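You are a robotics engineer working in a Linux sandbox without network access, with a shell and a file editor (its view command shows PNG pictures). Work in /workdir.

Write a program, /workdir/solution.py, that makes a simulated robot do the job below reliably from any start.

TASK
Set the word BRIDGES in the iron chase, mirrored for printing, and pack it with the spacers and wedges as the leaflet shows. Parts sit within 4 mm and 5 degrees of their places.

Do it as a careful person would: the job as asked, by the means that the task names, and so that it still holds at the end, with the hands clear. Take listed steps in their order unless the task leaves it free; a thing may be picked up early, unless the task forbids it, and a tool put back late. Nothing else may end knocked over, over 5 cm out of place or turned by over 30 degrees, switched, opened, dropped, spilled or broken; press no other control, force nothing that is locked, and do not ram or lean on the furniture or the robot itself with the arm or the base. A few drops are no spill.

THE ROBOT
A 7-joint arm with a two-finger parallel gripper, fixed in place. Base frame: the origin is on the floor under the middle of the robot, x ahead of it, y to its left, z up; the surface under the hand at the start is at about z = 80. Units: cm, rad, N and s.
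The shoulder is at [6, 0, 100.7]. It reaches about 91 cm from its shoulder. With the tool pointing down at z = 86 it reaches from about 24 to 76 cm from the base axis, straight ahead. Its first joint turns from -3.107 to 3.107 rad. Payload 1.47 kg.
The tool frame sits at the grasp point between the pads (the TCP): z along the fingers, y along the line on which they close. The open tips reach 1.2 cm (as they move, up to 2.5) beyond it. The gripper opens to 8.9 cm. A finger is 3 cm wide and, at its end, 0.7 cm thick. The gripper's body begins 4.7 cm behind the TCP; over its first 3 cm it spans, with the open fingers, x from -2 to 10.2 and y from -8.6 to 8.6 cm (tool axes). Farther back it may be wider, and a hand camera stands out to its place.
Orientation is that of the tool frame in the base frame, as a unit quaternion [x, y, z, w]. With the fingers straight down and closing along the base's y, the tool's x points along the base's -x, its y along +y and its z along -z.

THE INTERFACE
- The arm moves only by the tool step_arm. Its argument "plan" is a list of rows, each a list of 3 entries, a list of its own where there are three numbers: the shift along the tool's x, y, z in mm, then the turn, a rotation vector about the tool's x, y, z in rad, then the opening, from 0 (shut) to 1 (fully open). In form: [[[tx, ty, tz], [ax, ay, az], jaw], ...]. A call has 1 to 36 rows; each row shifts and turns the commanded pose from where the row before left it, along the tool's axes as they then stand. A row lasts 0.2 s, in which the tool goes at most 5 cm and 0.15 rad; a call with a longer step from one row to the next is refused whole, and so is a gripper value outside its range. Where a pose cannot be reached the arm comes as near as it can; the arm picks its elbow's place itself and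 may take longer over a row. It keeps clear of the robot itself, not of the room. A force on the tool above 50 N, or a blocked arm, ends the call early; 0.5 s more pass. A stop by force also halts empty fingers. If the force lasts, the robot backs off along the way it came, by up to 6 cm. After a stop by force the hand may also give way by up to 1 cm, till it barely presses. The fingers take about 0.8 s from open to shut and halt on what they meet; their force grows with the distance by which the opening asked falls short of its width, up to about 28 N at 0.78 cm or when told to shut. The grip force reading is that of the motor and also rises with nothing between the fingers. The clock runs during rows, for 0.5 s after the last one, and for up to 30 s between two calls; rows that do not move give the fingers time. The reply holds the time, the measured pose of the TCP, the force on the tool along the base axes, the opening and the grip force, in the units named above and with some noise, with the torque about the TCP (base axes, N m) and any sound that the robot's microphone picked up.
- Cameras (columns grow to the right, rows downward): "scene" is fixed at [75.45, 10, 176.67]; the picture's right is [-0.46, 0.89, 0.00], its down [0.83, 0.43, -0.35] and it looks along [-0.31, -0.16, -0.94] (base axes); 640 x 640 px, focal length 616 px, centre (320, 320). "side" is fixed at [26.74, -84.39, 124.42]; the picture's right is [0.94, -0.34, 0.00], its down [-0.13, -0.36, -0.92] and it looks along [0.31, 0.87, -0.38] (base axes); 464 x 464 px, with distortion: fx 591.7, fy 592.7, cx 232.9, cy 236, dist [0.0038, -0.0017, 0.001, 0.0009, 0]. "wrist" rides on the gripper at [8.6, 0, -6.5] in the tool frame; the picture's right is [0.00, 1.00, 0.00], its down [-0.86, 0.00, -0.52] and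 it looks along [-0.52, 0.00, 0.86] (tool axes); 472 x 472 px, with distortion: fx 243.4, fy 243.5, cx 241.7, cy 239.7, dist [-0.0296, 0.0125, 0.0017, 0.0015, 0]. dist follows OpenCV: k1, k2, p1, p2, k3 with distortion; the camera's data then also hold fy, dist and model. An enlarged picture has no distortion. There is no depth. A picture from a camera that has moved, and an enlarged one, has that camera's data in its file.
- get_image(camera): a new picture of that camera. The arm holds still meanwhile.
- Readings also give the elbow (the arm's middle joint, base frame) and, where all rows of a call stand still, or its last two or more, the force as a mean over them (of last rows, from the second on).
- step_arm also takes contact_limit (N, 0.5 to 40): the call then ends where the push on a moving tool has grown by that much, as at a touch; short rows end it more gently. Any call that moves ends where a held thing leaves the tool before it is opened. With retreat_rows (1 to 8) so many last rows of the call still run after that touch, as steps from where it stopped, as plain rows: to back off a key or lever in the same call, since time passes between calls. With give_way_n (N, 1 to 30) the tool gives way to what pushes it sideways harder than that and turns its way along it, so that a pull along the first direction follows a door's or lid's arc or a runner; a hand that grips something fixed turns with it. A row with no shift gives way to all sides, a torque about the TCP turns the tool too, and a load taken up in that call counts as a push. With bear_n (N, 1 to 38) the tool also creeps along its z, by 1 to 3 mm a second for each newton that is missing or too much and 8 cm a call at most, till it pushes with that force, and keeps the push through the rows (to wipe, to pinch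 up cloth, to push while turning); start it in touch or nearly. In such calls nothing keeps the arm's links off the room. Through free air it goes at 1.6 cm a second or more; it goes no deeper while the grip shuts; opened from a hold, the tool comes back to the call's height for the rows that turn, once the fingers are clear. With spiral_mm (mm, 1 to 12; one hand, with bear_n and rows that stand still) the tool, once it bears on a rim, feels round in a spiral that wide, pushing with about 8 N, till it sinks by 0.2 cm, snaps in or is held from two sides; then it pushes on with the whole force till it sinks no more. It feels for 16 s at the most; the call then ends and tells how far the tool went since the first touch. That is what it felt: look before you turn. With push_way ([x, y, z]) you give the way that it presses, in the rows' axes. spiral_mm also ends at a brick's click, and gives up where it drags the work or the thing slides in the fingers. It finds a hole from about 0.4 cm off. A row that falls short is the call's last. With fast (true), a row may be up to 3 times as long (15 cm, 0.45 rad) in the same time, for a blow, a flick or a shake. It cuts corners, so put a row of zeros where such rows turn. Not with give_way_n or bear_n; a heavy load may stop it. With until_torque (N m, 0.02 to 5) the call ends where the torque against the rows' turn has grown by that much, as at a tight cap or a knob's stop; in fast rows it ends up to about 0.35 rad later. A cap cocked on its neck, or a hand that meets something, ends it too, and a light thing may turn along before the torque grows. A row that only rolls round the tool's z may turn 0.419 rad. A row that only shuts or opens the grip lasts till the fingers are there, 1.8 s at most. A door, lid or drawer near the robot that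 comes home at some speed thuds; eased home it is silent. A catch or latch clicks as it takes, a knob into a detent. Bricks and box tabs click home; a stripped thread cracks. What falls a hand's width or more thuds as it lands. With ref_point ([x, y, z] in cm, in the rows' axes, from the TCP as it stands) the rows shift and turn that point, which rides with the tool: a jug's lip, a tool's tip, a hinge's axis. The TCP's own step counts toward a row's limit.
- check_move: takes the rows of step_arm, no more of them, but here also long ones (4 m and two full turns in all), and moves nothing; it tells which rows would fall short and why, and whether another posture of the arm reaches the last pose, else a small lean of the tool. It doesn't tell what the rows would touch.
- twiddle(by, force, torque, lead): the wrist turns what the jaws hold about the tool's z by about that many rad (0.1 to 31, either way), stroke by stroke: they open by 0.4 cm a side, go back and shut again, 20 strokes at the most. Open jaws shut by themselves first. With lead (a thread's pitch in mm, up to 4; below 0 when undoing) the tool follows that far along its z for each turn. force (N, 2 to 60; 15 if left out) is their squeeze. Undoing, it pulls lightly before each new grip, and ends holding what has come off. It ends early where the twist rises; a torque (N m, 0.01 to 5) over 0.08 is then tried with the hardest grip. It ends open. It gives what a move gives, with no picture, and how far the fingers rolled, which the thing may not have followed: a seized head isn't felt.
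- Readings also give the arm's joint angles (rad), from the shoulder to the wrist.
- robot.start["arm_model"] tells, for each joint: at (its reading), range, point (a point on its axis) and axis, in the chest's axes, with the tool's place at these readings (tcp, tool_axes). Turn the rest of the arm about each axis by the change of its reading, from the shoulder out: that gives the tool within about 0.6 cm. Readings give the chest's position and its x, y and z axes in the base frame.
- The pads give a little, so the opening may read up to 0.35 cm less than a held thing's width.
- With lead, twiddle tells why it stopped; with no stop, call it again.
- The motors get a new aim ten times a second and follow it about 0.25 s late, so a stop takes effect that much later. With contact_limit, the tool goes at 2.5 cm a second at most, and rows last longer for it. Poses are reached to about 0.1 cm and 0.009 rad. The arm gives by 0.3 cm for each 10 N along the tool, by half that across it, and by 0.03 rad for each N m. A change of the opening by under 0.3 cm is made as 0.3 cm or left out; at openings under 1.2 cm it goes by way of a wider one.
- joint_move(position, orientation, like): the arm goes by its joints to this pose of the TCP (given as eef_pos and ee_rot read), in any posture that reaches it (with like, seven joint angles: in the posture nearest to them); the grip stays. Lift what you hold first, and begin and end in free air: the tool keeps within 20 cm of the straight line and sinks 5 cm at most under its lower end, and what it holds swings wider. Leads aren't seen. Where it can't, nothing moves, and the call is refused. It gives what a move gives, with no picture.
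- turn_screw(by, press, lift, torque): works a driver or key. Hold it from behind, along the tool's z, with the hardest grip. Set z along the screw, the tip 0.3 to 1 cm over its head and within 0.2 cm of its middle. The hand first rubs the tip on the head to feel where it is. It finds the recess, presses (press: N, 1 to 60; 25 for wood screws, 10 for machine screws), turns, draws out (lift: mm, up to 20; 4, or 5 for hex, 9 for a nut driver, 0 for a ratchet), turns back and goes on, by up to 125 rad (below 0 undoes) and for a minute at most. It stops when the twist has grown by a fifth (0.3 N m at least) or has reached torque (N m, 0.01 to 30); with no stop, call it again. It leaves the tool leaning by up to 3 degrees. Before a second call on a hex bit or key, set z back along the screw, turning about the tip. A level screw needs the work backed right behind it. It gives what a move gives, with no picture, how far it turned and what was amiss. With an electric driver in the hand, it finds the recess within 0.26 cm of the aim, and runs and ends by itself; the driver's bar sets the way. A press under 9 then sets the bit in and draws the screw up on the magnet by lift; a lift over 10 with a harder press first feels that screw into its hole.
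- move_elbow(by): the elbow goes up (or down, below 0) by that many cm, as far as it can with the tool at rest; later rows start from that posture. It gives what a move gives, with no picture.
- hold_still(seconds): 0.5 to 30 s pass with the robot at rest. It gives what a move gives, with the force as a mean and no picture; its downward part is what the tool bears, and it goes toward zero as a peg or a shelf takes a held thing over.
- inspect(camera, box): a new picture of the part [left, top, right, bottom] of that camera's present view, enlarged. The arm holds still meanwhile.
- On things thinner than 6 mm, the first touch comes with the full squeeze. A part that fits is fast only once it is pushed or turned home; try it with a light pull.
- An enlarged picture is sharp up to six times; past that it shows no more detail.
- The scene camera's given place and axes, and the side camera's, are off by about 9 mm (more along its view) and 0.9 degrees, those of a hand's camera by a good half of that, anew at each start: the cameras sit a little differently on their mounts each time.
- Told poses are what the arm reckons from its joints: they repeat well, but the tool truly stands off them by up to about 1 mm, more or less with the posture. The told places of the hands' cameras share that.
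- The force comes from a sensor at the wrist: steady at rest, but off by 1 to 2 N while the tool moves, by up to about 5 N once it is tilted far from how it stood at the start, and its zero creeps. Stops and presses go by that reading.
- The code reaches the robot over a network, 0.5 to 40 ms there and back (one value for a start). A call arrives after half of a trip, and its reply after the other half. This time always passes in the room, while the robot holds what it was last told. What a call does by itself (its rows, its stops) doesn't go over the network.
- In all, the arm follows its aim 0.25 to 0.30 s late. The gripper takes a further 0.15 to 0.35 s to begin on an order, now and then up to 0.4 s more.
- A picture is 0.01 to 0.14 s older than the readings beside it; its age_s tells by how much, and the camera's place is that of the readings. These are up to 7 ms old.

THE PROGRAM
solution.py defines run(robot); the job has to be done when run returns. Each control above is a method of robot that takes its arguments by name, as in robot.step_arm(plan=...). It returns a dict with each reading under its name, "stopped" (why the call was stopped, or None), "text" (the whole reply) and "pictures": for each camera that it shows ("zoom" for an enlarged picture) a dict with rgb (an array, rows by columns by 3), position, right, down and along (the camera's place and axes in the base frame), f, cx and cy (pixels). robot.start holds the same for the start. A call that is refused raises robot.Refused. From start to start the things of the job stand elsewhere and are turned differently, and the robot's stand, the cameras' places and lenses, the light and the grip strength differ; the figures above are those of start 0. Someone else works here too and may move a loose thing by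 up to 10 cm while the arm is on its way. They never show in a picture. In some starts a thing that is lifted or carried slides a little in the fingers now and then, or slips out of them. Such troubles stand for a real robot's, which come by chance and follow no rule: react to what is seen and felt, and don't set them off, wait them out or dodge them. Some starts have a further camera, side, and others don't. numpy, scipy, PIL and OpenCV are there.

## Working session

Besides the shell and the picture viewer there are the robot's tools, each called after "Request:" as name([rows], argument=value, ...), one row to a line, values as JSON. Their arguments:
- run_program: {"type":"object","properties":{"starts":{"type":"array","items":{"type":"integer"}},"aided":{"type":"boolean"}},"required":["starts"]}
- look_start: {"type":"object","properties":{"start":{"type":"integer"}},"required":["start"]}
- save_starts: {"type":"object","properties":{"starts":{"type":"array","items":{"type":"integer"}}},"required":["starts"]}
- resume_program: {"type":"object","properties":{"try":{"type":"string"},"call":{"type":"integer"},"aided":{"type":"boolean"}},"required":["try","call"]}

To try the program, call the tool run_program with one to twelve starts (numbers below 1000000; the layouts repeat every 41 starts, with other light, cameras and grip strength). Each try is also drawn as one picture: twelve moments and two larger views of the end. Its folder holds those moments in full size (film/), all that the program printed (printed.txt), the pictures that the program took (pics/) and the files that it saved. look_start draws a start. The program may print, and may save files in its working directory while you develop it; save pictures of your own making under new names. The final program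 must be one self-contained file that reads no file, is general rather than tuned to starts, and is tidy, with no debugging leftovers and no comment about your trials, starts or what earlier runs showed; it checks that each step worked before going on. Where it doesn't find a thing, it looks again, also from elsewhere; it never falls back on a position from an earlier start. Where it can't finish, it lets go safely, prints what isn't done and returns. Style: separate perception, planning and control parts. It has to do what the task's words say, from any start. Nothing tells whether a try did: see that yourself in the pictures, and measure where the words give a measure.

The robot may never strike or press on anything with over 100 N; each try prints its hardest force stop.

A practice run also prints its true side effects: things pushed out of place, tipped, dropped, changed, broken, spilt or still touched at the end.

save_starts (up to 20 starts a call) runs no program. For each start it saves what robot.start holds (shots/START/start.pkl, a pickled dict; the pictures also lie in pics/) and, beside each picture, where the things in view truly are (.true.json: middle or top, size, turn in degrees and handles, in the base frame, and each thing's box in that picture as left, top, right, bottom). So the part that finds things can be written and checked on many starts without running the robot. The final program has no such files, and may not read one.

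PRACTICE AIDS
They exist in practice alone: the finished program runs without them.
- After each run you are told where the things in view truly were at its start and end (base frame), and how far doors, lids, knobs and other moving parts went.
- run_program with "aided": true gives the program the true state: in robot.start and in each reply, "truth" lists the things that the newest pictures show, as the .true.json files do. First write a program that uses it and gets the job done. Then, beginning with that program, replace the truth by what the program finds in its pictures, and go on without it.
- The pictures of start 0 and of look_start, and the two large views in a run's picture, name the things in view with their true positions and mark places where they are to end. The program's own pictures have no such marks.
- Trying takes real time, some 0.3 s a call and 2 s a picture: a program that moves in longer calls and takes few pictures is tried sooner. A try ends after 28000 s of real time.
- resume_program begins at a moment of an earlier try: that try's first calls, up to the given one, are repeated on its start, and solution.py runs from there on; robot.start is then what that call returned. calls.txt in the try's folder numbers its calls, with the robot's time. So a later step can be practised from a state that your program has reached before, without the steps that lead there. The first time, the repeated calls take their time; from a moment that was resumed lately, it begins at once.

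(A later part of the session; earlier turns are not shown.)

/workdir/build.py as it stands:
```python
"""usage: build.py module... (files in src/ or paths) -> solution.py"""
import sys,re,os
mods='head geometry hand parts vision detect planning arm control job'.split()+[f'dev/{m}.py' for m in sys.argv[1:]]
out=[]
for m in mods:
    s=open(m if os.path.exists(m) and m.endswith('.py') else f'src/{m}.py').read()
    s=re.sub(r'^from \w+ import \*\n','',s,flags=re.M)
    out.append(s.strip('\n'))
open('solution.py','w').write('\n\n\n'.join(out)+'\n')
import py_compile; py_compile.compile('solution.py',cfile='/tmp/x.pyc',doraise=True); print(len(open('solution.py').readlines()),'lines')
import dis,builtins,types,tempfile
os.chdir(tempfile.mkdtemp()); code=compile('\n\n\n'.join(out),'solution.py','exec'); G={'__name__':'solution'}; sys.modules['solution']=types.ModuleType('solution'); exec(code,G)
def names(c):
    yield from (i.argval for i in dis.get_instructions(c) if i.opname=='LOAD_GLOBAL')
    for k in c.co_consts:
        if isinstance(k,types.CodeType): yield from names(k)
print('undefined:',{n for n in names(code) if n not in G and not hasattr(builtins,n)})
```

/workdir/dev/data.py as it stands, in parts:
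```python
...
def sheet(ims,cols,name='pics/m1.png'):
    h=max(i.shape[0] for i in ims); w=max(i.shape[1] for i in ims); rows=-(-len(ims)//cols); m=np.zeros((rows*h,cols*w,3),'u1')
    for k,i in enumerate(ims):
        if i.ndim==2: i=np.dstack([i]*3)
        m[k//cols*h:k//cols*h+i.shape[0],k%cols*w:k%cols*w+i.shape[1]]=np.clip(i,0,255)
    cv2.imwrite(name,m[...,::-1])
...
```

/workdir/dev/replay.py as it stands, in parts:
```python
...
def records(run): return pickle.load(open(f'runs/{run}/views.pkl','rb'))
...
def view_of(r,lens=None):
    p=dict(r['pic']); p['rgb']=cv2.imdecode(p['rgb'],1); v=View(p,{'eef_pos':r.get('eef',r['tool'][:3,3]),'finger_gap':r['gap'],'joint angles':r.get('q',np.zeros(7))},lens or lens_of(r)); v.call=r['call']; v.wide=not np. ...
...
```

```bash
cd /workdir; for s in 130 22 53 21 102 24; do echo "== $s"; grep -E "offsets|SETBACK|NOT|short |set_aside|put_down|roll_over|drag" runs/037_start$s/trace.txt | grep -v "short spacer [-\[0-9]\|short wedge [-\[0-9]\|advance\|examine\|pick\|set_in\|snug" | cut -c1-230 | head -20; grep FORME runs/037_start$s/trace.txt | tail -1 | cut -c1-420; done
```

```text
== 130
 101   110  offsets [ 0.2 -5.7  1.5  2.9  0.3 -7.   0.1] mount [-0.41 -0.05 -0.18] chase [52.33 -8.93 82.12] yaw -90 tilt 0 m0.92/41 true-off [0.03 0.17 0.02] yaw -90.0 tilt 0
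 555   845   FORME far spacer 0.00,0.00 | B 0.01,0.02 | R 0.02,0.00 | I 0.06,0.01 | D 0.10,0.01 | G 0.12,0.02 | E 0.12,0.02 | S 0.13,0.03 | short spacer 0.12,0.07 | near spacer -0.01,-0.04 | long wedge 0.00,-0.02 | short wedge 0.04,-0.11 m0.58
== 22
 101   104  offsets [ 0.4  0.3 -2.2  0.7  1.9 -2.1  0.3] mount [-0.29 -0.11  0.03] chase [62.35  5.94 82.17] yaw -90 tilt 0 m0.90/40 true-off [0.05 0.04 0.07] yaw -90.0 tilt 0
 185   254  set_aside letter R letter R
 193   269   put_down
 555   809   SETBACK the short wedge slipped out
 628   893   FORME far spacer -0.02,0.04 | B 0.01,0.03 m0.56 | R 0.00,0.03 | I 0.03,0.04 | D 0.06,0.03 | G 0.08,0.03 | E 0.10,0.02 | S 0.11,0.02 | short spacer 0.08,0.01 m0.63 | near spacer -0.04,-0.05 | long wedge -0.00,-0.03 | short wedge 0.03,-0.06 m0.55
== 53
 101   104  offsets [-0.2  0.3  3.2 -1.   3.1  0.4  0.1] mount [ 0.45  0.01 -0.  ] chase [ 57.32 -13.92  82.15] yaw -90 tilt 0 m0.93/43 true-off [0.02 0.18 0.05] yaw -90.0 tilt 0
 222   305   SETBACK the letter I is not where it was
 387   533   SETBACK the letter E slipped out
 455   614  set_aside letter S letter S
 463   627   put_down
 668   928   FORME far spacer -0.01,0.02 | B 0.00,0.03 | R 0.01,0.03 | I 0.03,0.04 | D 0.07,0.03 | G 0.08,0.03 | E 0.08,0.03 | S 0.10,0.03 | short spacer 0.13,0.02 | near spacer 0.01,-0.04 | long wedge 0.02,-0.00 | short wedge 0.01,-0.22 m0.59
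== 21
 101   106  offsets [-0.1  0.1  0.3  0.5  0.4 -0.1 -0.1] mount [-0.04 -0.09  0.27] chase [57.31 -4.05 82.17] yaw -90 tilt 0 m0.87/42 true-off [0.01 0.05 0.07] yaw -90.0 tilt 0
 151   210   SETBACK the letter B is no longer there
 449   644   FORME far spacer -0.01,0.02 | B 0.01,-0.00 m0.59 | R 0.01,0.03 m0.65 | I 0.05,0.04 m0.64 | D 0.07,0.01 | G 0.09,-0.01 | E 0.09,0.03 | S 0.09,-0.56 NOT
 617   892   FORME far spacer 0.01,0.01 | B 0.01,0.02 | R 0.02,0.02 | I 0.04,0.04 | D 0.08,0.03 | G 0.09,0.03 m0.61 | E 0.08,0.02 | S 0.11,0.03 | short spacer 0.12,0.09 | near spacer -0.03,-0.03 m0.62 | long wedge -0.05,-0.02 | short wedge -0.00,-0.05 m0.64
== 102
 101   104  offsets [-0.3  0.3  0.1 -0.7  0.5  0.   0.2] mount [-0.01  0.04 -0.11] chase [67.3  -4.1  82.14] yaw -90 tilt 0 m0.91/43 true-off [ 0.   -0.    0.04] yaw -90.0 tilt 0
 107   140  set_aside long spacer far spacer
 115   156   put_down
 207   295  set_aside letter R letter R
 215   310   put_down
 380   550  set_aside letter E letter E
 388   564   put_down
 439   635  set_aside letter S letter S
 447   649   put_down
 641   936   FORME far spacer -0.05,0.02 | B -0.02,0.02 | R -0.01,0.02 | I 0.02,0.03 | D 0.06,0.03 | G 0.07,0.03 | E 0.09,0.03 | S 0.12,0.03 | short spacer 0.12,0.06 m0.62 | near spacer 0.01,-0.04 | long wedge -0.03,-0.03 | short wedge -0.01,-0.04 m0.61
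== 24
 101   106  offsets [-0.2 -0.9 -0.6 -0.5  1.3 -1.4  0. ] mount [ 0.17  0.15 -0.06] chase [62.28  6.   82.15] yaw -90 tilt 0 m0.89/40 true-off [-0.02  0.1   0.05] yaw -90.0 tilt 0
 186   264  set_aside letter R letter R
 194   279   put_down
 284   408  set_aside letter D letter D
 292   423   put_down
 456   661  set_aside short spacer short spacer
 464   681   put_down
 482   700  set_aside short spacer short spacer
 490   714   put_down
 647   951   FORME far spacer -0.01,0.04 | B 0.01,0.02 m0.58 | R 0.01,0.01 | I 0.03,0.04 | D 0.06,0.02 | G 0.07,0.02 m0.64 | E 0.07,0.02 | S 0.08,0.01 | short spacer 0.09,0.03 | near spacer -0.02,-0.05 m0.61 | long wedge 0.01,-0.02 m0.64 | short wedge -0.04,0.01 m0.50
```

View /workdir/runs/037_start21/film.png

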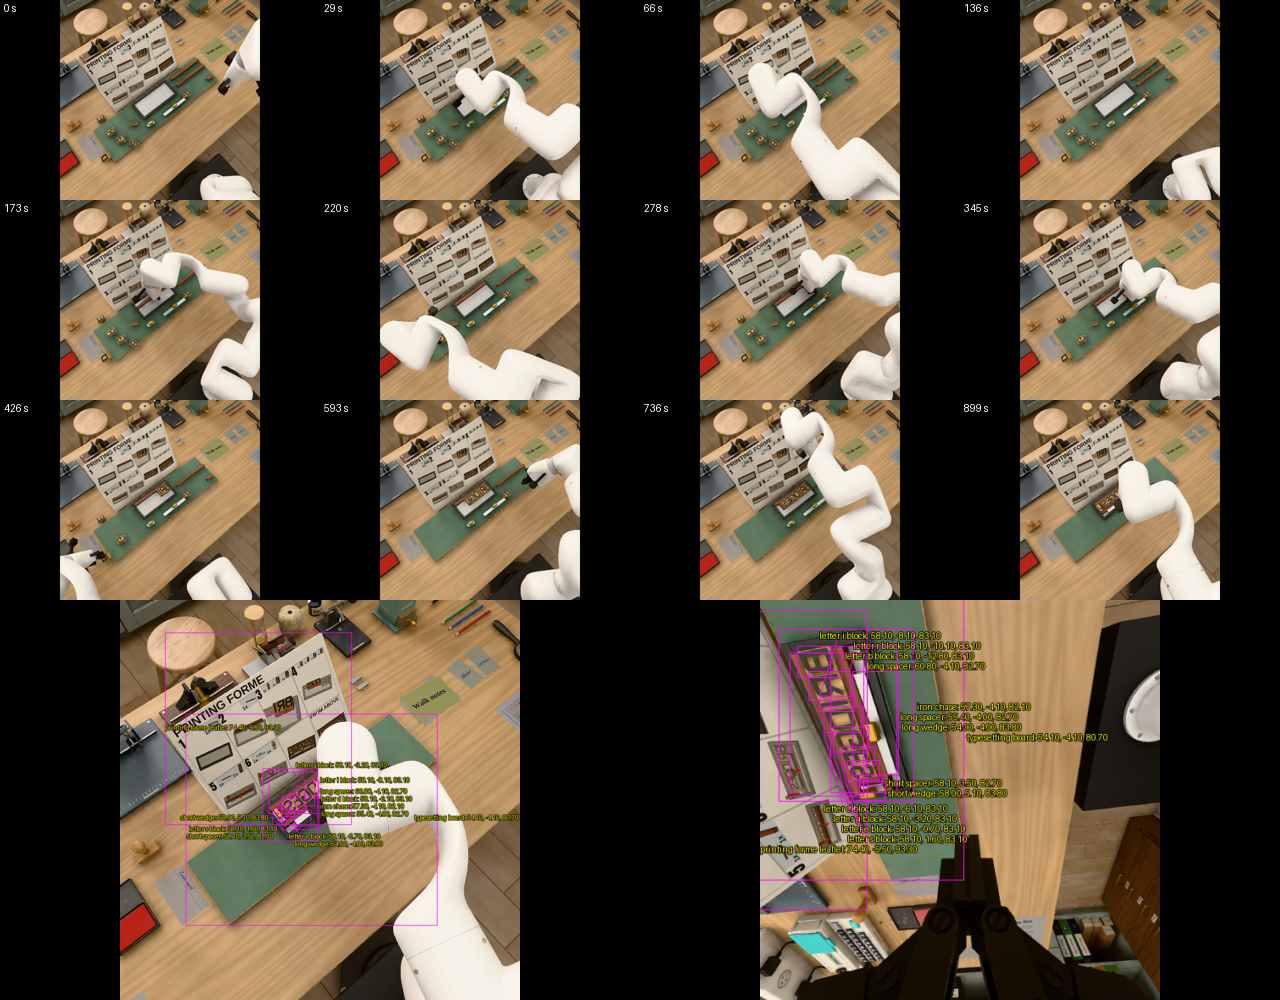

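```bash
cd /workdir && cat > dev/v8.py <<'E'
from replay import *
ims=[]
for run in ('037_start21','037_start22'):
    R=records(run)
    for r in R[-2:]: ims.append(cv2.resize(view_of(r).rgb,None,fx=1.5,fy=1.5,interpolation=cv2.INTER_CUBIC))
sheet(ims,2)
E
python3 dev/v8.py
```

```text
(no output)
```

View /workdir/pics/m1.png

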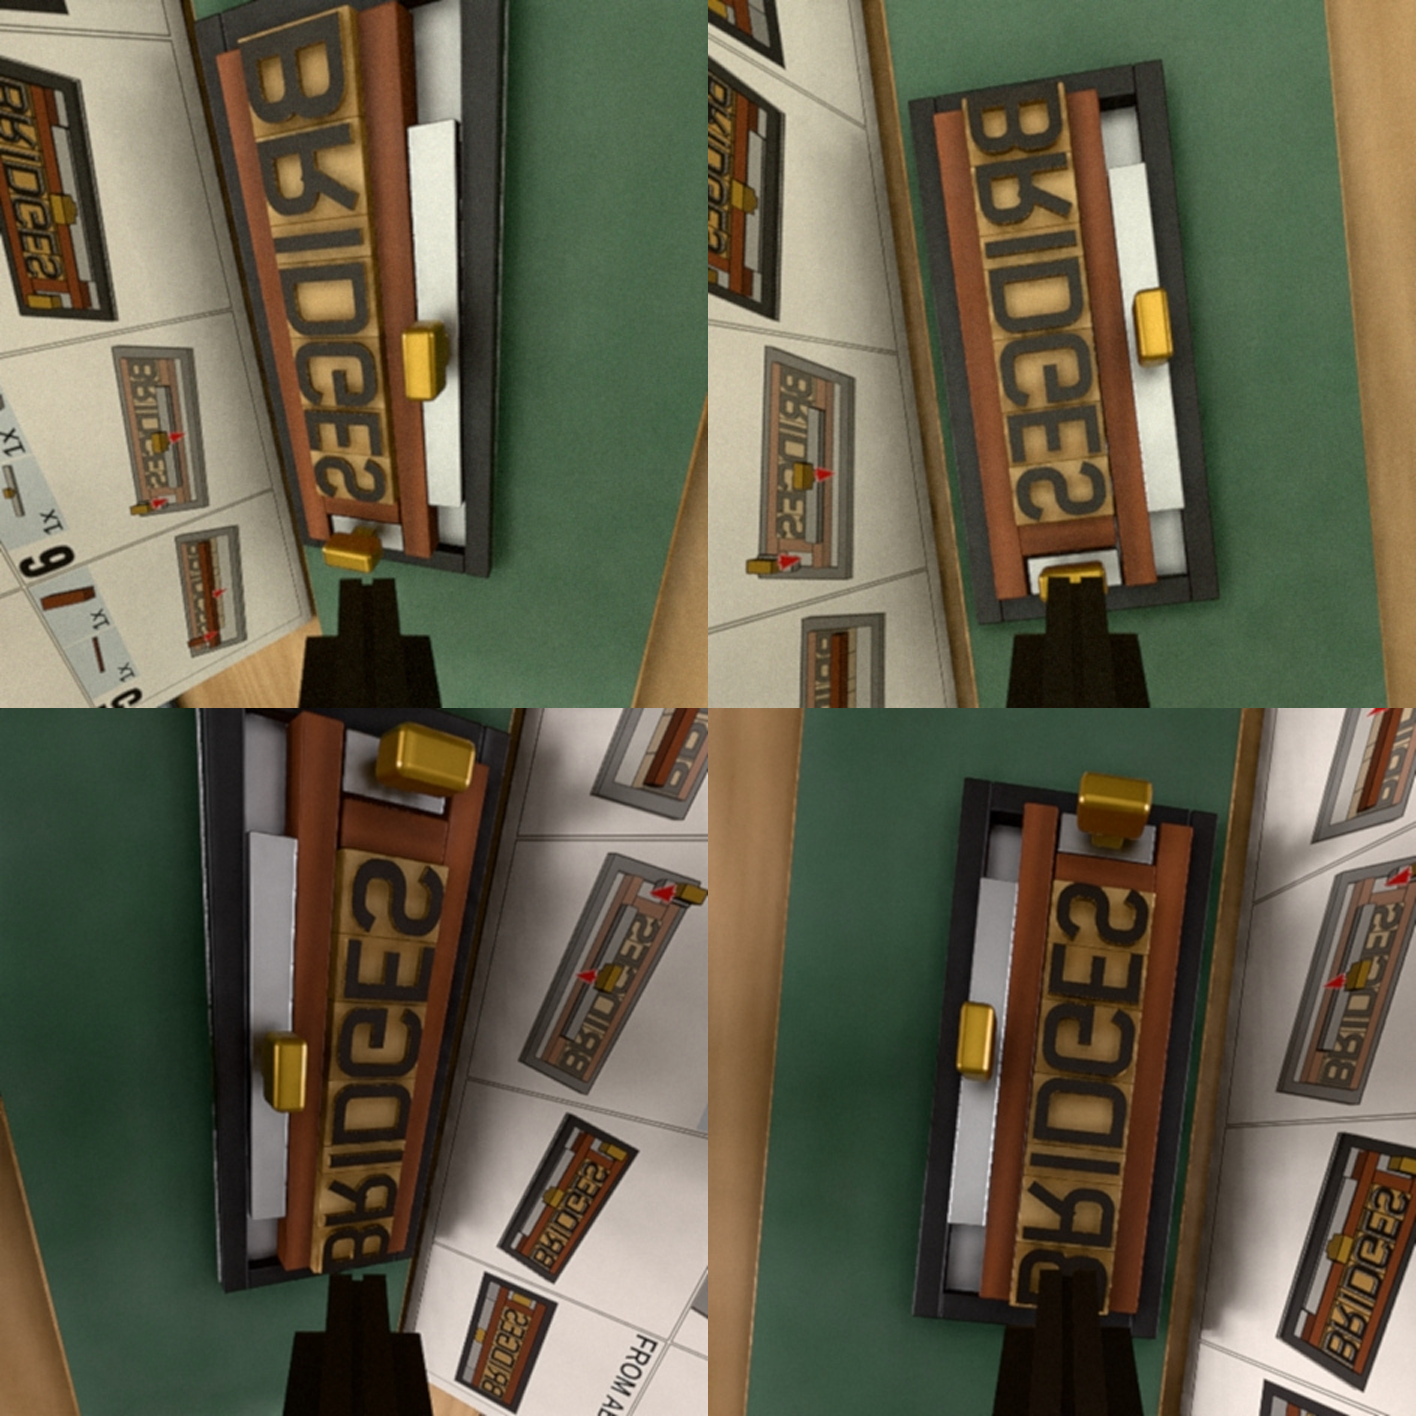

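```bash
cd /workdir && python3 build.py chaos trace
```

```text
2614 lines
undefined: {'_D'}
```

Request:
run_program(starts=[164,168,172,177,178,187], aided=true)

```text
start 164: the program ran to its end; ended at 1297 s after 942 calls; force stops 0; side effects: none; picture: runs/038_start164/film.png
truly, at the start (base frame, cm): long spacer middle [60.6, -32.8, 82.3], turned -90.0 degrees; letter b block middle [49.6, 14.4, 82.7], turned -86.0 degrees; letter r block middle [67.2, 19.2, 81.2], turned 167.0 degrees; letter i block middle [56.9, 6.6, 82.7], turned 81.0 degrees; letter d block middle [41.6, 24.5, 81.2], turned 109.0 degrees; letter g block middle [49.6, 7.9, 82.7], turned -87.0 degrees; letter e block middle [58.2, 24.3, 82.7], turned 71.0 degrees; letter s block middle [45.1, -36.8, 82.7], turned -126.0 degrees; short spacer middle [49.0, -23.5, 82.3], turned 108.0 degrees; long spacer middle [55.9, -32.8, 82.3], turned -90.0 degrees; short wedge middle [47.5, -1.6, 83.4], turned -90.0 degrees; long wedge middle [47.5, -14.1, 83.4], turned -90.0 degrees; loan card middle [58.0, 30.0, 80.1], turned -180.0 degrees; ink pad middle [62.0, 43.0, 80.8], turned -90.0 degrees
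truly, at the end (base frame, cm): long spacer middle [60.8, -9.1, 82.7], turned -90.0 degrees; letter b block middle [58.1, -17.8, 83.1], turned -90.0 degrees; letter r block middle [58.1, -15.1, 83.1], turned -90.0 degrees; letter i block middle [58.1, -13.1, 83.1], turned 90.0 degrees; letter d block middle [58.1, -11.1, 83.1], turned -90.0 degrees; letter g block middle [58.1, -8.2, 83.1], turned -90.0 degrees; letter e block middle [58.1, -5.7, 83.1], turned -90.0 degrees; letter s block middle [58.1, -3.4, 83.1], turned -90.0 degrees; short spacer middle [58.1, -1.5, 82.7], turned 180.0 degrees; long spacer middle [55.4, -9.0, 82.7], turned -89.0 degrees; short wedge middle [58.0, 0.1, 83.8], turned 180.0 degrees; long wedge middle [53.9, -9.1, 83.8], turned 90.0 degrees; typesetting board middle [54.1, -9.1, 80.7], turned -90.0 degrees; iron chase middle [57.3, -9.1, 82.1], turned -90.0 degrees; printing forme leaflet middle [74.4, -10.5, 93.3], turned -90.0 degrees; loan card middle [58.0, 30.0, 80.1], turned -180.0 degrees
truly, parts that move: label printer print key slides from 0 (shut) to 3 (open) mm: -0 at the start, -0 to -0 on the way, -0 at the end; label printer delete key slides from 0 (shut) to 3 (open) mm: -0 at the start, -0 to -0 on the way, -0 at the end; embossing press lever turns from 0 (shut) to 48 (open) degrees: -0 at the start, -0 to -0 on the way, -0 at the end
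Looking again: the letter R is no longer there.
chaos short spacer
Looking again: the short spacer slipped out.
chaos long wedge
Looking again: the long wedge slipped out.
chaos short wedge
Looking again: the short wedge slipped out.
chaos short wedge
Looking again: the short wedge slipped out.
BRIDGES is set and packed.
calls 942 t 1297.4 cpu 217 MB 277

start 168: the program ran to its end; ended at 1059 s after 758 calls; force stops 0; side effects: none; picture: runs/038_start168/film.png
truly, at the start (base frame, cm): long spacer middle [60.6, -32.8, 82.3], turned -90.0 degrees; letter b block middle [49.6, 14.4, 82.7], turned -86.0 degrees; letter r block middle [60.6, 21.9, 82.7], turned 1.0 degrees; letter i block middle [53.6, 9.8, 82.7], turned 38.0 degrees; letter d block middle [48.0, 27.4, 81.2], turned 89.0 degrees; letter g block middle [49.6, 7.9, 82.7], turned -87.0 degrees; letter e block middle [67.7, 16.1, 81.2], turned 4.0 degrees; letter s block middle [65.4, -38.6, 81.9], turned 98.0 degrees; short spacer middle [48.3, -26.6, 82.3], turned 100.0 degrees; long spacer middle [55.9, -32.8, 82.3], turned -90.0 degrees; short wedge middle [47.5, -1.6, 83.4], turned -90.0 degrees; long wedge middle [47.5, -14.1, 83.4], turned -90.0 degrees; iron chase middle [57.3, -9.1, 82.1], turned -90.0 degrees; typesetting board middle [54.1, -9.1, 80.7], turned -90.0 degrees; printing forme leaflet middle [74.4, -10.5, 93.3], turned -90.0 degrees
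truly, at the end (base frame, cm): long spacer middle [60.8, -9.1, 82.7], turned -90.0 degrees; letter b block middle [58.1, -17.8, 83.1], turned -90.0 degrees; letter r block middle [58.1, -15.1, 83.1], turned -90.0 degrees; letter i block middle [58.1, -13.1, 83.1], turned 90.0 degrees; letter d block middle [58.1, -11.1, 83.1], turned -90.0 degrees; letter g block middle [58.1, -8.2, 83.1], turned -90.0 degrees; letter e block middle [58.1, -5.7, 83.1], turned -90.0 degrees; letter s block middle [58.1, -3.4, 83.1], turned 90.0 degrees; short spacer middle [58.1, -1.4, 82.7], turned -180.0 degrees; long spacer middle [55.4, -9.0, 82.7], turned -89.0 degrees; short wedge middle [58.1, 0.2, 83.8], turned 0.0 degrees; long wedge middle [53.9, -9.0, 83.8], turned -90.0 degrees; typesetting board middle [54.1, -9.1, 80.7], turned -90.0 degrees; iron chase middle [57.3, -9.1, 82.1], turned -90.0 degrees; printing forme leaflet middle [74.4, -10.5, 93.3], turned -90.0 degrees; loan card middle [58.0, 30.0, 80.1], turned -180.0 degrees
truly, parts that move: label printer print key slides from 0 (shut) to 3 (open) mm: -0 at the start, -0 to -0 on the way, -0 at the end; label printer delete key slides from 0 (shut) to 3 (open) mm: -0 at the start, -0 to -0 on the way, -0 at the end
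chaos long spacer
Looking again: the long spacer slipped out.
chaos long spacer
Looking again: the long spacer slipped out.
chaos short wedge
Looking again: the short wedge slipped out.
BRIDGES is set and packed.
calls 758 t 1059.4 cpu 187 MB 274

start 172: the program ran to its end; ended at 1348 s after 968 calls; force stops 0; side effects: none; picture: runs/038_start172/film.png
truly, at the start (base frame, cm): long spacer middle [70.6, -32.8, 82.3], turned -90.0 degrees; letter b block middle [55.8, 13.1, 82.7], turned -27.0 degrees; letter r block middle [78.4, 18.0, 81.2], turned -91.0 degrees; letter i block middle [62.9, 8.8, 82.7], turned -112.0 degrees; letter d block middle [59.6, 28.1, 81.2], turned 90.0 degrees; letter g block middle [60.9, 20.9, 82.7], turned 63.0 degrees; letter e block middle [69.5, 13.2, 82.7], turned -118.0 degrees; letter s block middle [58.3, -46.0, 81.2], turned -102.0 degrees; short spacer middle [57.6, -35.8, 82.3], turned -24.0 degrees; long spacer middle [65.9, -32.8, 82.3], turned -90.0 degrees; short wedge middle [57.5, -1.6, 83.4], turned -90.0 degrees; long wedge middle [57.5, -14.1, 83.4], turned -90.0 degrees; loan card middle [68.0, 30.0, 80.1], turned -180.0 degrees
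truly, at the end (base frame, cm): long spacer middle [65.4, -9.1, 82.7], turned 91.0 degrees; letter b block middle [68.1, -17.8, 83.1], turned -90.0 degrees; letter r block middle [68.1, -15.1, 83.1], turned -90.0 degrees; letter i block middle [68.1, -13.1, 83.1], turned -90.0 degrees; letter d block middle [68.1, -11.1, 83.1], turned -90.0 degrees; letter g block middle [68.1, -8.2, 83.1], turned -90.0 degrees; letter e block middle [68.1, -5.7, 83.1], turned -90.0 degrees; letter s block middle [68.1, -3.4, 83.1], turned 90.0 degrees; short spacer middle [68.1, -1.5, 82.7], turned 0.0 degrees; long spacer middle [70.8, -9.1, 82.7], turned -90.0 degrees; short wedge middle [68.0, 0.1, 83.8], turned -180.0 degrees; long wedge middle [64.0, -9.1, 83.8], turned -90.0 degrees; typesetting board middle [64.1, -9.1, 80.7], turned -90.0 degrees; iron chase middle [67.3, -9.1, 82.1], turned -90.0 degrees
truly, parts that move: label printer print key slides from 0 (shut) to 3 (open) mm: -0 at the start, -0 to -0 on the way, -0 at the end; embossing press lever turns from 0 (shut) to 48 (open) degrees: -0 at the start, -0 to -0 on the way, -0 at the end
chaos letter D
Looking again: the letter D slipped out.
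Looking again: the letter S is no longer there.
chaos letter S
Looking again: the letter S slipped out.
chaos long spacer
Looking again: the long spacer slipped out.
BRIDGES is set and packed.
calls 968 t 1347.9 cpu 223 MB 276

start 177: the program ran to its end; ended at 1163 s after 809 calls; force stops 0; side effects: none; picture: runs/038_start177/film.png
truly, at the start (base frame, cm): long spacer middle [60.6, -27.8, 82.3], turned -90.0 degrees; letter b block middle [46.0, 23.7, 82.7], turned 73.0 degrees; letter r block middle [58.2, 21.0, 82.7], turned 79.0 degrees; letter i block middle [58.6, 12.9, 82.7], turned -88.0 degrees; letter d block middle [41.3, 29.6, 81.4], turned 27.0 degrees; letter g block middle [49.6, 12.9, 82.7], turned -87.0 degrees; letter e block middle [68.4, 21.9, 81.2], turned -93.0 degrees; letter s block middle [46.5, -35.2, 82.7], turned -33.0 degrees; short spacer middle [48.9, -20.7, 82.3], turned -15.0 degrees; long spacer middle [55.9, -27.8, 82.3], turned -90.0 degrees; short wedge middle [47.6, 7.3, 83.4], turned -65.0 degrees; long wedge middle [47.5, -9.1, 83.4], turned -90.0 degrees; iron chase middle [57.3, -4.1, 82.1], turned -90.0 degrees; typesetting board middle [54.1, -4.1, 80.7], turned -90.0 degrees; printing forme leaflet middle [74.4, -5.5, 93.3], turned -90.0 degrees
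truly, at the end (base frame, cm): long spacer middle [60.8, -4.0, 82.7], turned -90.0 degrees; letter b block middle [58.1, -12.8, 83.1], turned -90.0 degrees; letter r block middle [58.1, -10.1, 83.1], turned -90.0 degrees; letter i block middle [58.1, -8.1, 83.1], turned -90.0 degrees; letter d block middle [58.1, -6.1, 83.1], turned -90.0 degrees; letter g block middle [58.1, -3.2, 83.1], turned -90.0 degrees; letter e block middle [58.1, -0.7, 83.1], turned -90.0 degrees; letter s block middle [58.1, 1.6, 83.1], turned -90.0 degrees; short spacer middle [58.1, 3.5, 82.7], turned 0.0 degrees; long spacer middle [55.4, -4.0, 82.7], turned -89.0 degrees; short wedge middle [58.0, 5.1, 83.8], turned 0.0 degrees; long wedge middle [54.0, -4.1, 83.8], turned -90.0 degrees; typesetting board middle [54.1, -4.1, 80.7], turned -90.0 degrees; iron chase middle [57.3, -4.1, 82.1], turned -90.0 degrees; printing forme leaflet middle [74.4, -5.5, 93.3], turned -90.0 degrees
truly, parts that move: label printer print key slides from 0 (shut) to 3 (open) mm: -0 at the start, -0 to -0 on the way, -0 at the end; booklet stapler lever turns from 0 (shut) to 48 (open) degrees: -0 at the start, -0 to -0 on the way, -0 at the end; embossing press lever turns from 0 (shut) to 48 (open) degrees: -0 at the start, -0 to -0 on the way, -0 at the end; label printer delete key slides from 0 (shut) to 3 (open) mm: -0 at the start, -0 to -0 on the way, -0 at the end
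chaos long spacer
Looking again: the long spacer slipped out.
chaos letter B
Looking again: the letter B slipped out.
chaos letter I
Looking again: the letter I slipped out.
chaos letter E
Looking again: the letter E slipped out.
BRIDGES is set and packed.
calls 809 t 1162.6 cpu 210 MB 277

start 178: the program ran to its end; ended at 1069 s after 776 calls; force stops 0; side effects: none; picture: runs/038_start178/film.png
truly, at the start (base frame, cm): long spacer middle [60.6, -27.8, 82.3], turned -90.0 degrees; letter b block middle [49.6, 19.4, 82.7], turned -86.0 degrees; letter r block middle [68.1, 23.3, 81.2], turned 30.0 degrees; letter i block middle [55.7, 16.0, 82.7], turned -65.0 degrees; letter d block middle [50.3, 32.4, 81.8], turned -135.0 degrees; letter g block middle [45.7, 14.0, 82.7], turned -85.0 degrees; letter e block middle [62.6, 29.5, 82.7], turned -54.0 degrees; letter s block middle [45.5, -33.2, 82.7], turned 152.0 degrees; short spacer middle [47.1, -24.1, 82.3], turned -22.0 degrees; long spacer middle [55.2, -39.9, 82.1], turned -94.0 degrees; short wedge middle [47.5, 3.4, 83.4], turned -90.0 degrees; long wedge middle [47.5, -9.1, 83.4], turned -90.0 degrees; typesetting board middle [54.1, -4.1, 80.7], turned -90.0 degrees; iron chase middle [57.3, -4.1, 82.1], turned -90.0 degrees; printing forme leaflet middle [74.4, -5.5, 93.3], turned -90.0 degrees
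truly, at the end (base frame, cm): long spacer middle [60.8, -4.1, 82.7], turned -90.0 degrees; letter b block middle [58.1, -12.8, 83.1], turned -90.0 degrees; letter r block middle [58.1, -10.2, 83.1], turned -90.0 degrees; letter i block middle [58.1, -8.2, 83.1], turned -90.0 degrees; letter d block middle [58.1, -6.1, 83.1], turned -90.0 degrees; letter g block middle [58.1, -3.2, 83.1], turned -90.0 degrees; letter e block middle [58.1, -0.7, 83.1], turned -90.0 degrees; letter s block middle [58.1, 1.6, 83.1], turned 90.0 degrees; short spacer middle [58.1, 3.5, 82.7], turned 0.0 degrees; long spacer middle [55.4, -4.1, 82.7], turned -89.0 degrees; short wedge middle [58.0, 5.0, 83.8], turned -180.0 degrees; long wedge middle [54.0, -4.1, 83.8], turned -90.0 degrees; typesetting board middle [54.1, -4.1, 80.7], turned -90.0 degrees; iron chase middle [57.3, -4.1, 82.1], turned -90.0 degrees; printing forme leaflet middle [74.4, -5.5, 93.3], turned -90.0 degrees
truly, parts that move: label printer print key slides from 0 (shut) to 3 (open) mm: -0 at the start, -0 to -0 on the way, -0 at the end; booklet stapler lever turns from 0 (shut) to 48 (open) degrees: -0 at the start, -0 to -0 on the way, -0 at the end; embossing press lever turns from 0 (shut) to 48 (open) degrees: -0 at the start, -0 to -0 on the way, -0 at the end
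chaos letter D
Looking again: the letter D slipped out.
chaos short spacer
Looking again: the short spacer slipped out.
chaos long spacer
Looking again: the long spacer slipped out.
chaos long wedge
Looking again: the long wedge slipped out.
BRIDGES is set and packed.
calls 776 t 1069.5 cpu 185 MB 276

start 187: the program ran to its end; ended at 1090 s after 799 calls; force stops 0; side effects: none; picture: runs/038_start187/film.png
truly, at the start (base frame, cm): long spacer middle [64.2, -23.3, 82.3], turned -89.0 degrees; letter b block middle [49.7, 29.2, 82.7], turned 135.0 degrees; letter r block middle [67.0, 34.1, 82.7], turned 9.0 degrees; letter i block middle [60.2, 19.2, 82.7], turned -76.0 degrees; letter d block middle [50.8, 38.1, 81.2], turned -95.0 degrees; letter g block middle [50.4, 19.7, 82.7], turned 148.0 degrees; letter e block middle [71.8, 27.5, 81.1], turned 53.0 degrees; letter s block middle [50.1, -20.2, 82.7], turned -6.0 degrees; short spacer middle [54.4, -32.9, 82.3], turned 21.0 degrees; long spacer middle [60.9, -22.8, 82.3], turned -90.0 degrees; short wedge middle [52.5, 8.4, 83.4], turned -90.0 degrees; long wedge middle [52.5, -4.1, 83.4], turned -90.0 degrees; loan card middle [63.0, 40.0, 80.1], turned 180.0 degrees; typesetting board middle [59.1, 0.9, 80.7], turned -90.0 degrees; iron chase middle [62.3, 0.9, 82.1], turned -90.0 degrees
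truly, at the end (base frame, cm): long spacer middle [60.4, 0.9, 82.7], turned -89.0 degrees; letter b block middle [63.1, -7.8, 83.1], turned -90.0 degrees; letter r block middle [63.1, -5.2, 83.1], turned -90.0 degrees; letter i block middle [63.1, -3.2, 83.1], turned -90.0 degrees; letter d block middle [63.1, -1.1, 83.1], turned -90.0 degrees; letter g block middle [63.1, 1.8, 83.1], turned -90.0 degrees; letter e block middle [63.1, 4.3, 83.1], turned -90.0 degrees; letter s block middle [63.1, 6.6, 83.1], turned -90.0 degrees; short spacer middle [63.1, 8.5, 82.7], turned 0.0 degrees; long spacer middle [65.8, 0.9, 82.7], turned -90.0 degrees; short wedge middle [63.0, 10.1, 83.8], turned 0.0 degrees; long wedge middle [59.0, 0.9, 83.8], turned -90.0 degrees; typesetting board middle [59.1, 0.9, 80.7], turned -90.0 degrees; iron chase middle [62.3, 0.9, 82.1], turned -90.0 degrees; printing forme leaflet middle [79.4, -0.5, 93.3], turned -90.0 degrees
truly, parts that move: label printer print key slides from 0 (shut) to 3 (open) mm: -0 at the start, -0 to -0 on the way, -0 at the end; label printer delete key slides from 0 (shut) to 3 (open) mm: -0 at the start, -0 to -0 on the way, -0 at the end; embossing press lever turns from 0 (shut) to 48 (open) degrees: -0 at the start, -0 to -0 on the way, -0 at the end
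chaos letter R
Looking again: the letter R slipped out.
Looking again: the letter E cannot be taken.
chaos short spacer
Looking again: the short spacer slipped out.
chaos long wedge
Looking again: the long wedge slipped out.
BRIDGES is set and packed.
calls 799 t 1089.5 cpu 197 MB 277
```

```bash
cd /workdir; n=$(grep -n "cannot be taken" runs/038_start187/trace.txt | head -1 | cut -d: -f1); sed -n "$((n-14)),$((n+45))p" runs/038_start187/trace.txt | cut -c1-200 | grep -v "^ *[0-9]* *[0-9]* *\(long\|short\|letter [BRIDGS]\)"
```

```text
 373   516  check_forme
 379   521   chase True [ 0.04 -0.  ] 0.1 m0.91
 379   521   FORME far spacer -0.02,0.02 | B 0.02,0.03 m0.65 | R 0.02,-0.00 | I 0.05,-0.01 | D 0.07,0.02 | G 0.00,0.01
 379   521 advance letter E letter E
 379   521  examine letter E
 388   533   letter E [71.84 27.61 81.1 ] yaw 7 tilt 90 m0.70/13 true-off [0.04 0.11 0.  ] yaw 53.0 tilt 90 3 views
 388   533  pick letter E
 388   533   False
 388   533  set_aside letter E letter E
 388   533   pick letter E
 388   533    False
 388   533   pick letter E
 388   533    False
 388   533   drag letter E
 388   533    SETBACK the letter E cannot be taken
 388   533 recover
 389   539  survey
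 416   559   letter E [71.85 27.59 81.14] yaw 11 tilt 90 m0.61/9 true-off [0.05 0.09 0.04] yaw 53.0 tilt 90
 416   559   clutter [[78.0, 40.0], [78.0, 42.0]] 2
 416   559 advance letter E letter E
 416   559  examine letter E
 425   578   letter E [71.87 27.61 81.11] yaw 31 tilt 90 m0.68/13 true-off [0.07 0.11 0.01] yaw 53.0 tilt 90 3 views
 425   578  pick letter E
 425   578   False
 425   578  set_aside letter E letter E
 425   578   pick letter E
 425   578    False
 425   578   pick letter E
 431   592    > 13r lim 4 at [71.76, 28.16, 84.08] F [-0.1, 0.4, 0.2] gap 6.04 
 433   595    gap 4.44 open 6.0 stance [71.77 28.26 87.14  0.73  0.   -0.29] q [-0.   0.9  0.7  1.3 -0.8  1.   0.1]
 433   595   put_down
 434   595    held [0. 0. 0.] [ 0. -0.  0.] letter E [71.89 27.59 84.18] yaw -166 tilt 70 m0.12/-8 true-off [ 0.19 -0.01  0.08] yaw -46.0 tilt 90
 437   603    > 9r lim 4 at [56.12, 24.55, 85.48] F [-0.3, -0.2, 0.0] gap 4.44 
 438   604    > 17r lim 2 at [56.11, 24.55, 85.39] F [-0.2, -0.2, -0.1] gap 4.08 stopped in row 5: the force on the tool changed by as much as was asked; the commanded pose now lies on the ro
 440   607    > 16r lim 2 at [56.09, 24.57, 85.25] F [0.0, 0.1, -0.1] gap 4.04 stopped in row 7: the force on the tool changed by as much as was asked; the commanded pose now lies on the ro
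 442   609    > 14r lim 2 at [56.11, 24.58, 85.24] F [-0.1, -0.1, 0.4] gap 4.04 stopped in row 3: the force on the tool changed by as much as was asked; the commanded pose now lies on the ro
 445   612 advance letter E letter E
 445   612  examine letter E
 451   618   letter E [57.32 24.   82.65] yaw 155 tilt 0 m0.88/26 true-off [ 0.02  0.1  -0.05] yaw 155.0 tilt 0 2 views
 451   618  pick letter E
 457   627   > 13r lim 4 at [57.92, 23.71, 85.02] F [-0.5, -0.2, -0.3] gap 5.2 
 459   630   gap 4.0 open 5.2 stance [57.91 23.75 88.04 -0.43 -0.   -0.  ] q [ 0.   0.5  0.5  1.7 -0.2  1.   1. ]
 459   630  set_in letter E
 462   635   held [-0.03  0.   -0.07] [-0.  -0.1  0. ] letter E [61.92  4.97 86.13] yaw -90 tilt 0 m0.54/11 true-off [0.02 0.07 0.13] yaw -90.0 tilt 0
 462   635   chase True [-0.01 -0.03] 0.0 m0.87
 464   639   > 10r lim 2.5 at [61.88, 5.64, 85.76] F [-0.6, 0.2, 0.0] gap 4.0 
 465   642   > 13r lim 1.3 at [61.84, 5.01, 85.8] F [-0.2, 1.2, -0.5] gap 4.0 stopped in row 13: the force on the tool changed by as much as was asked; the commanded pose now lies on the r
 467   645   > 17r lim 2 at [61.88, 5.03, 85.44] F [-0.9, 0.3, 0.3] gap 4.0 stopped in row 8: the force on the tool changed by as much as was asked; the commanded pose now lies on the ro
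 470   649  snug letter E letter E
```

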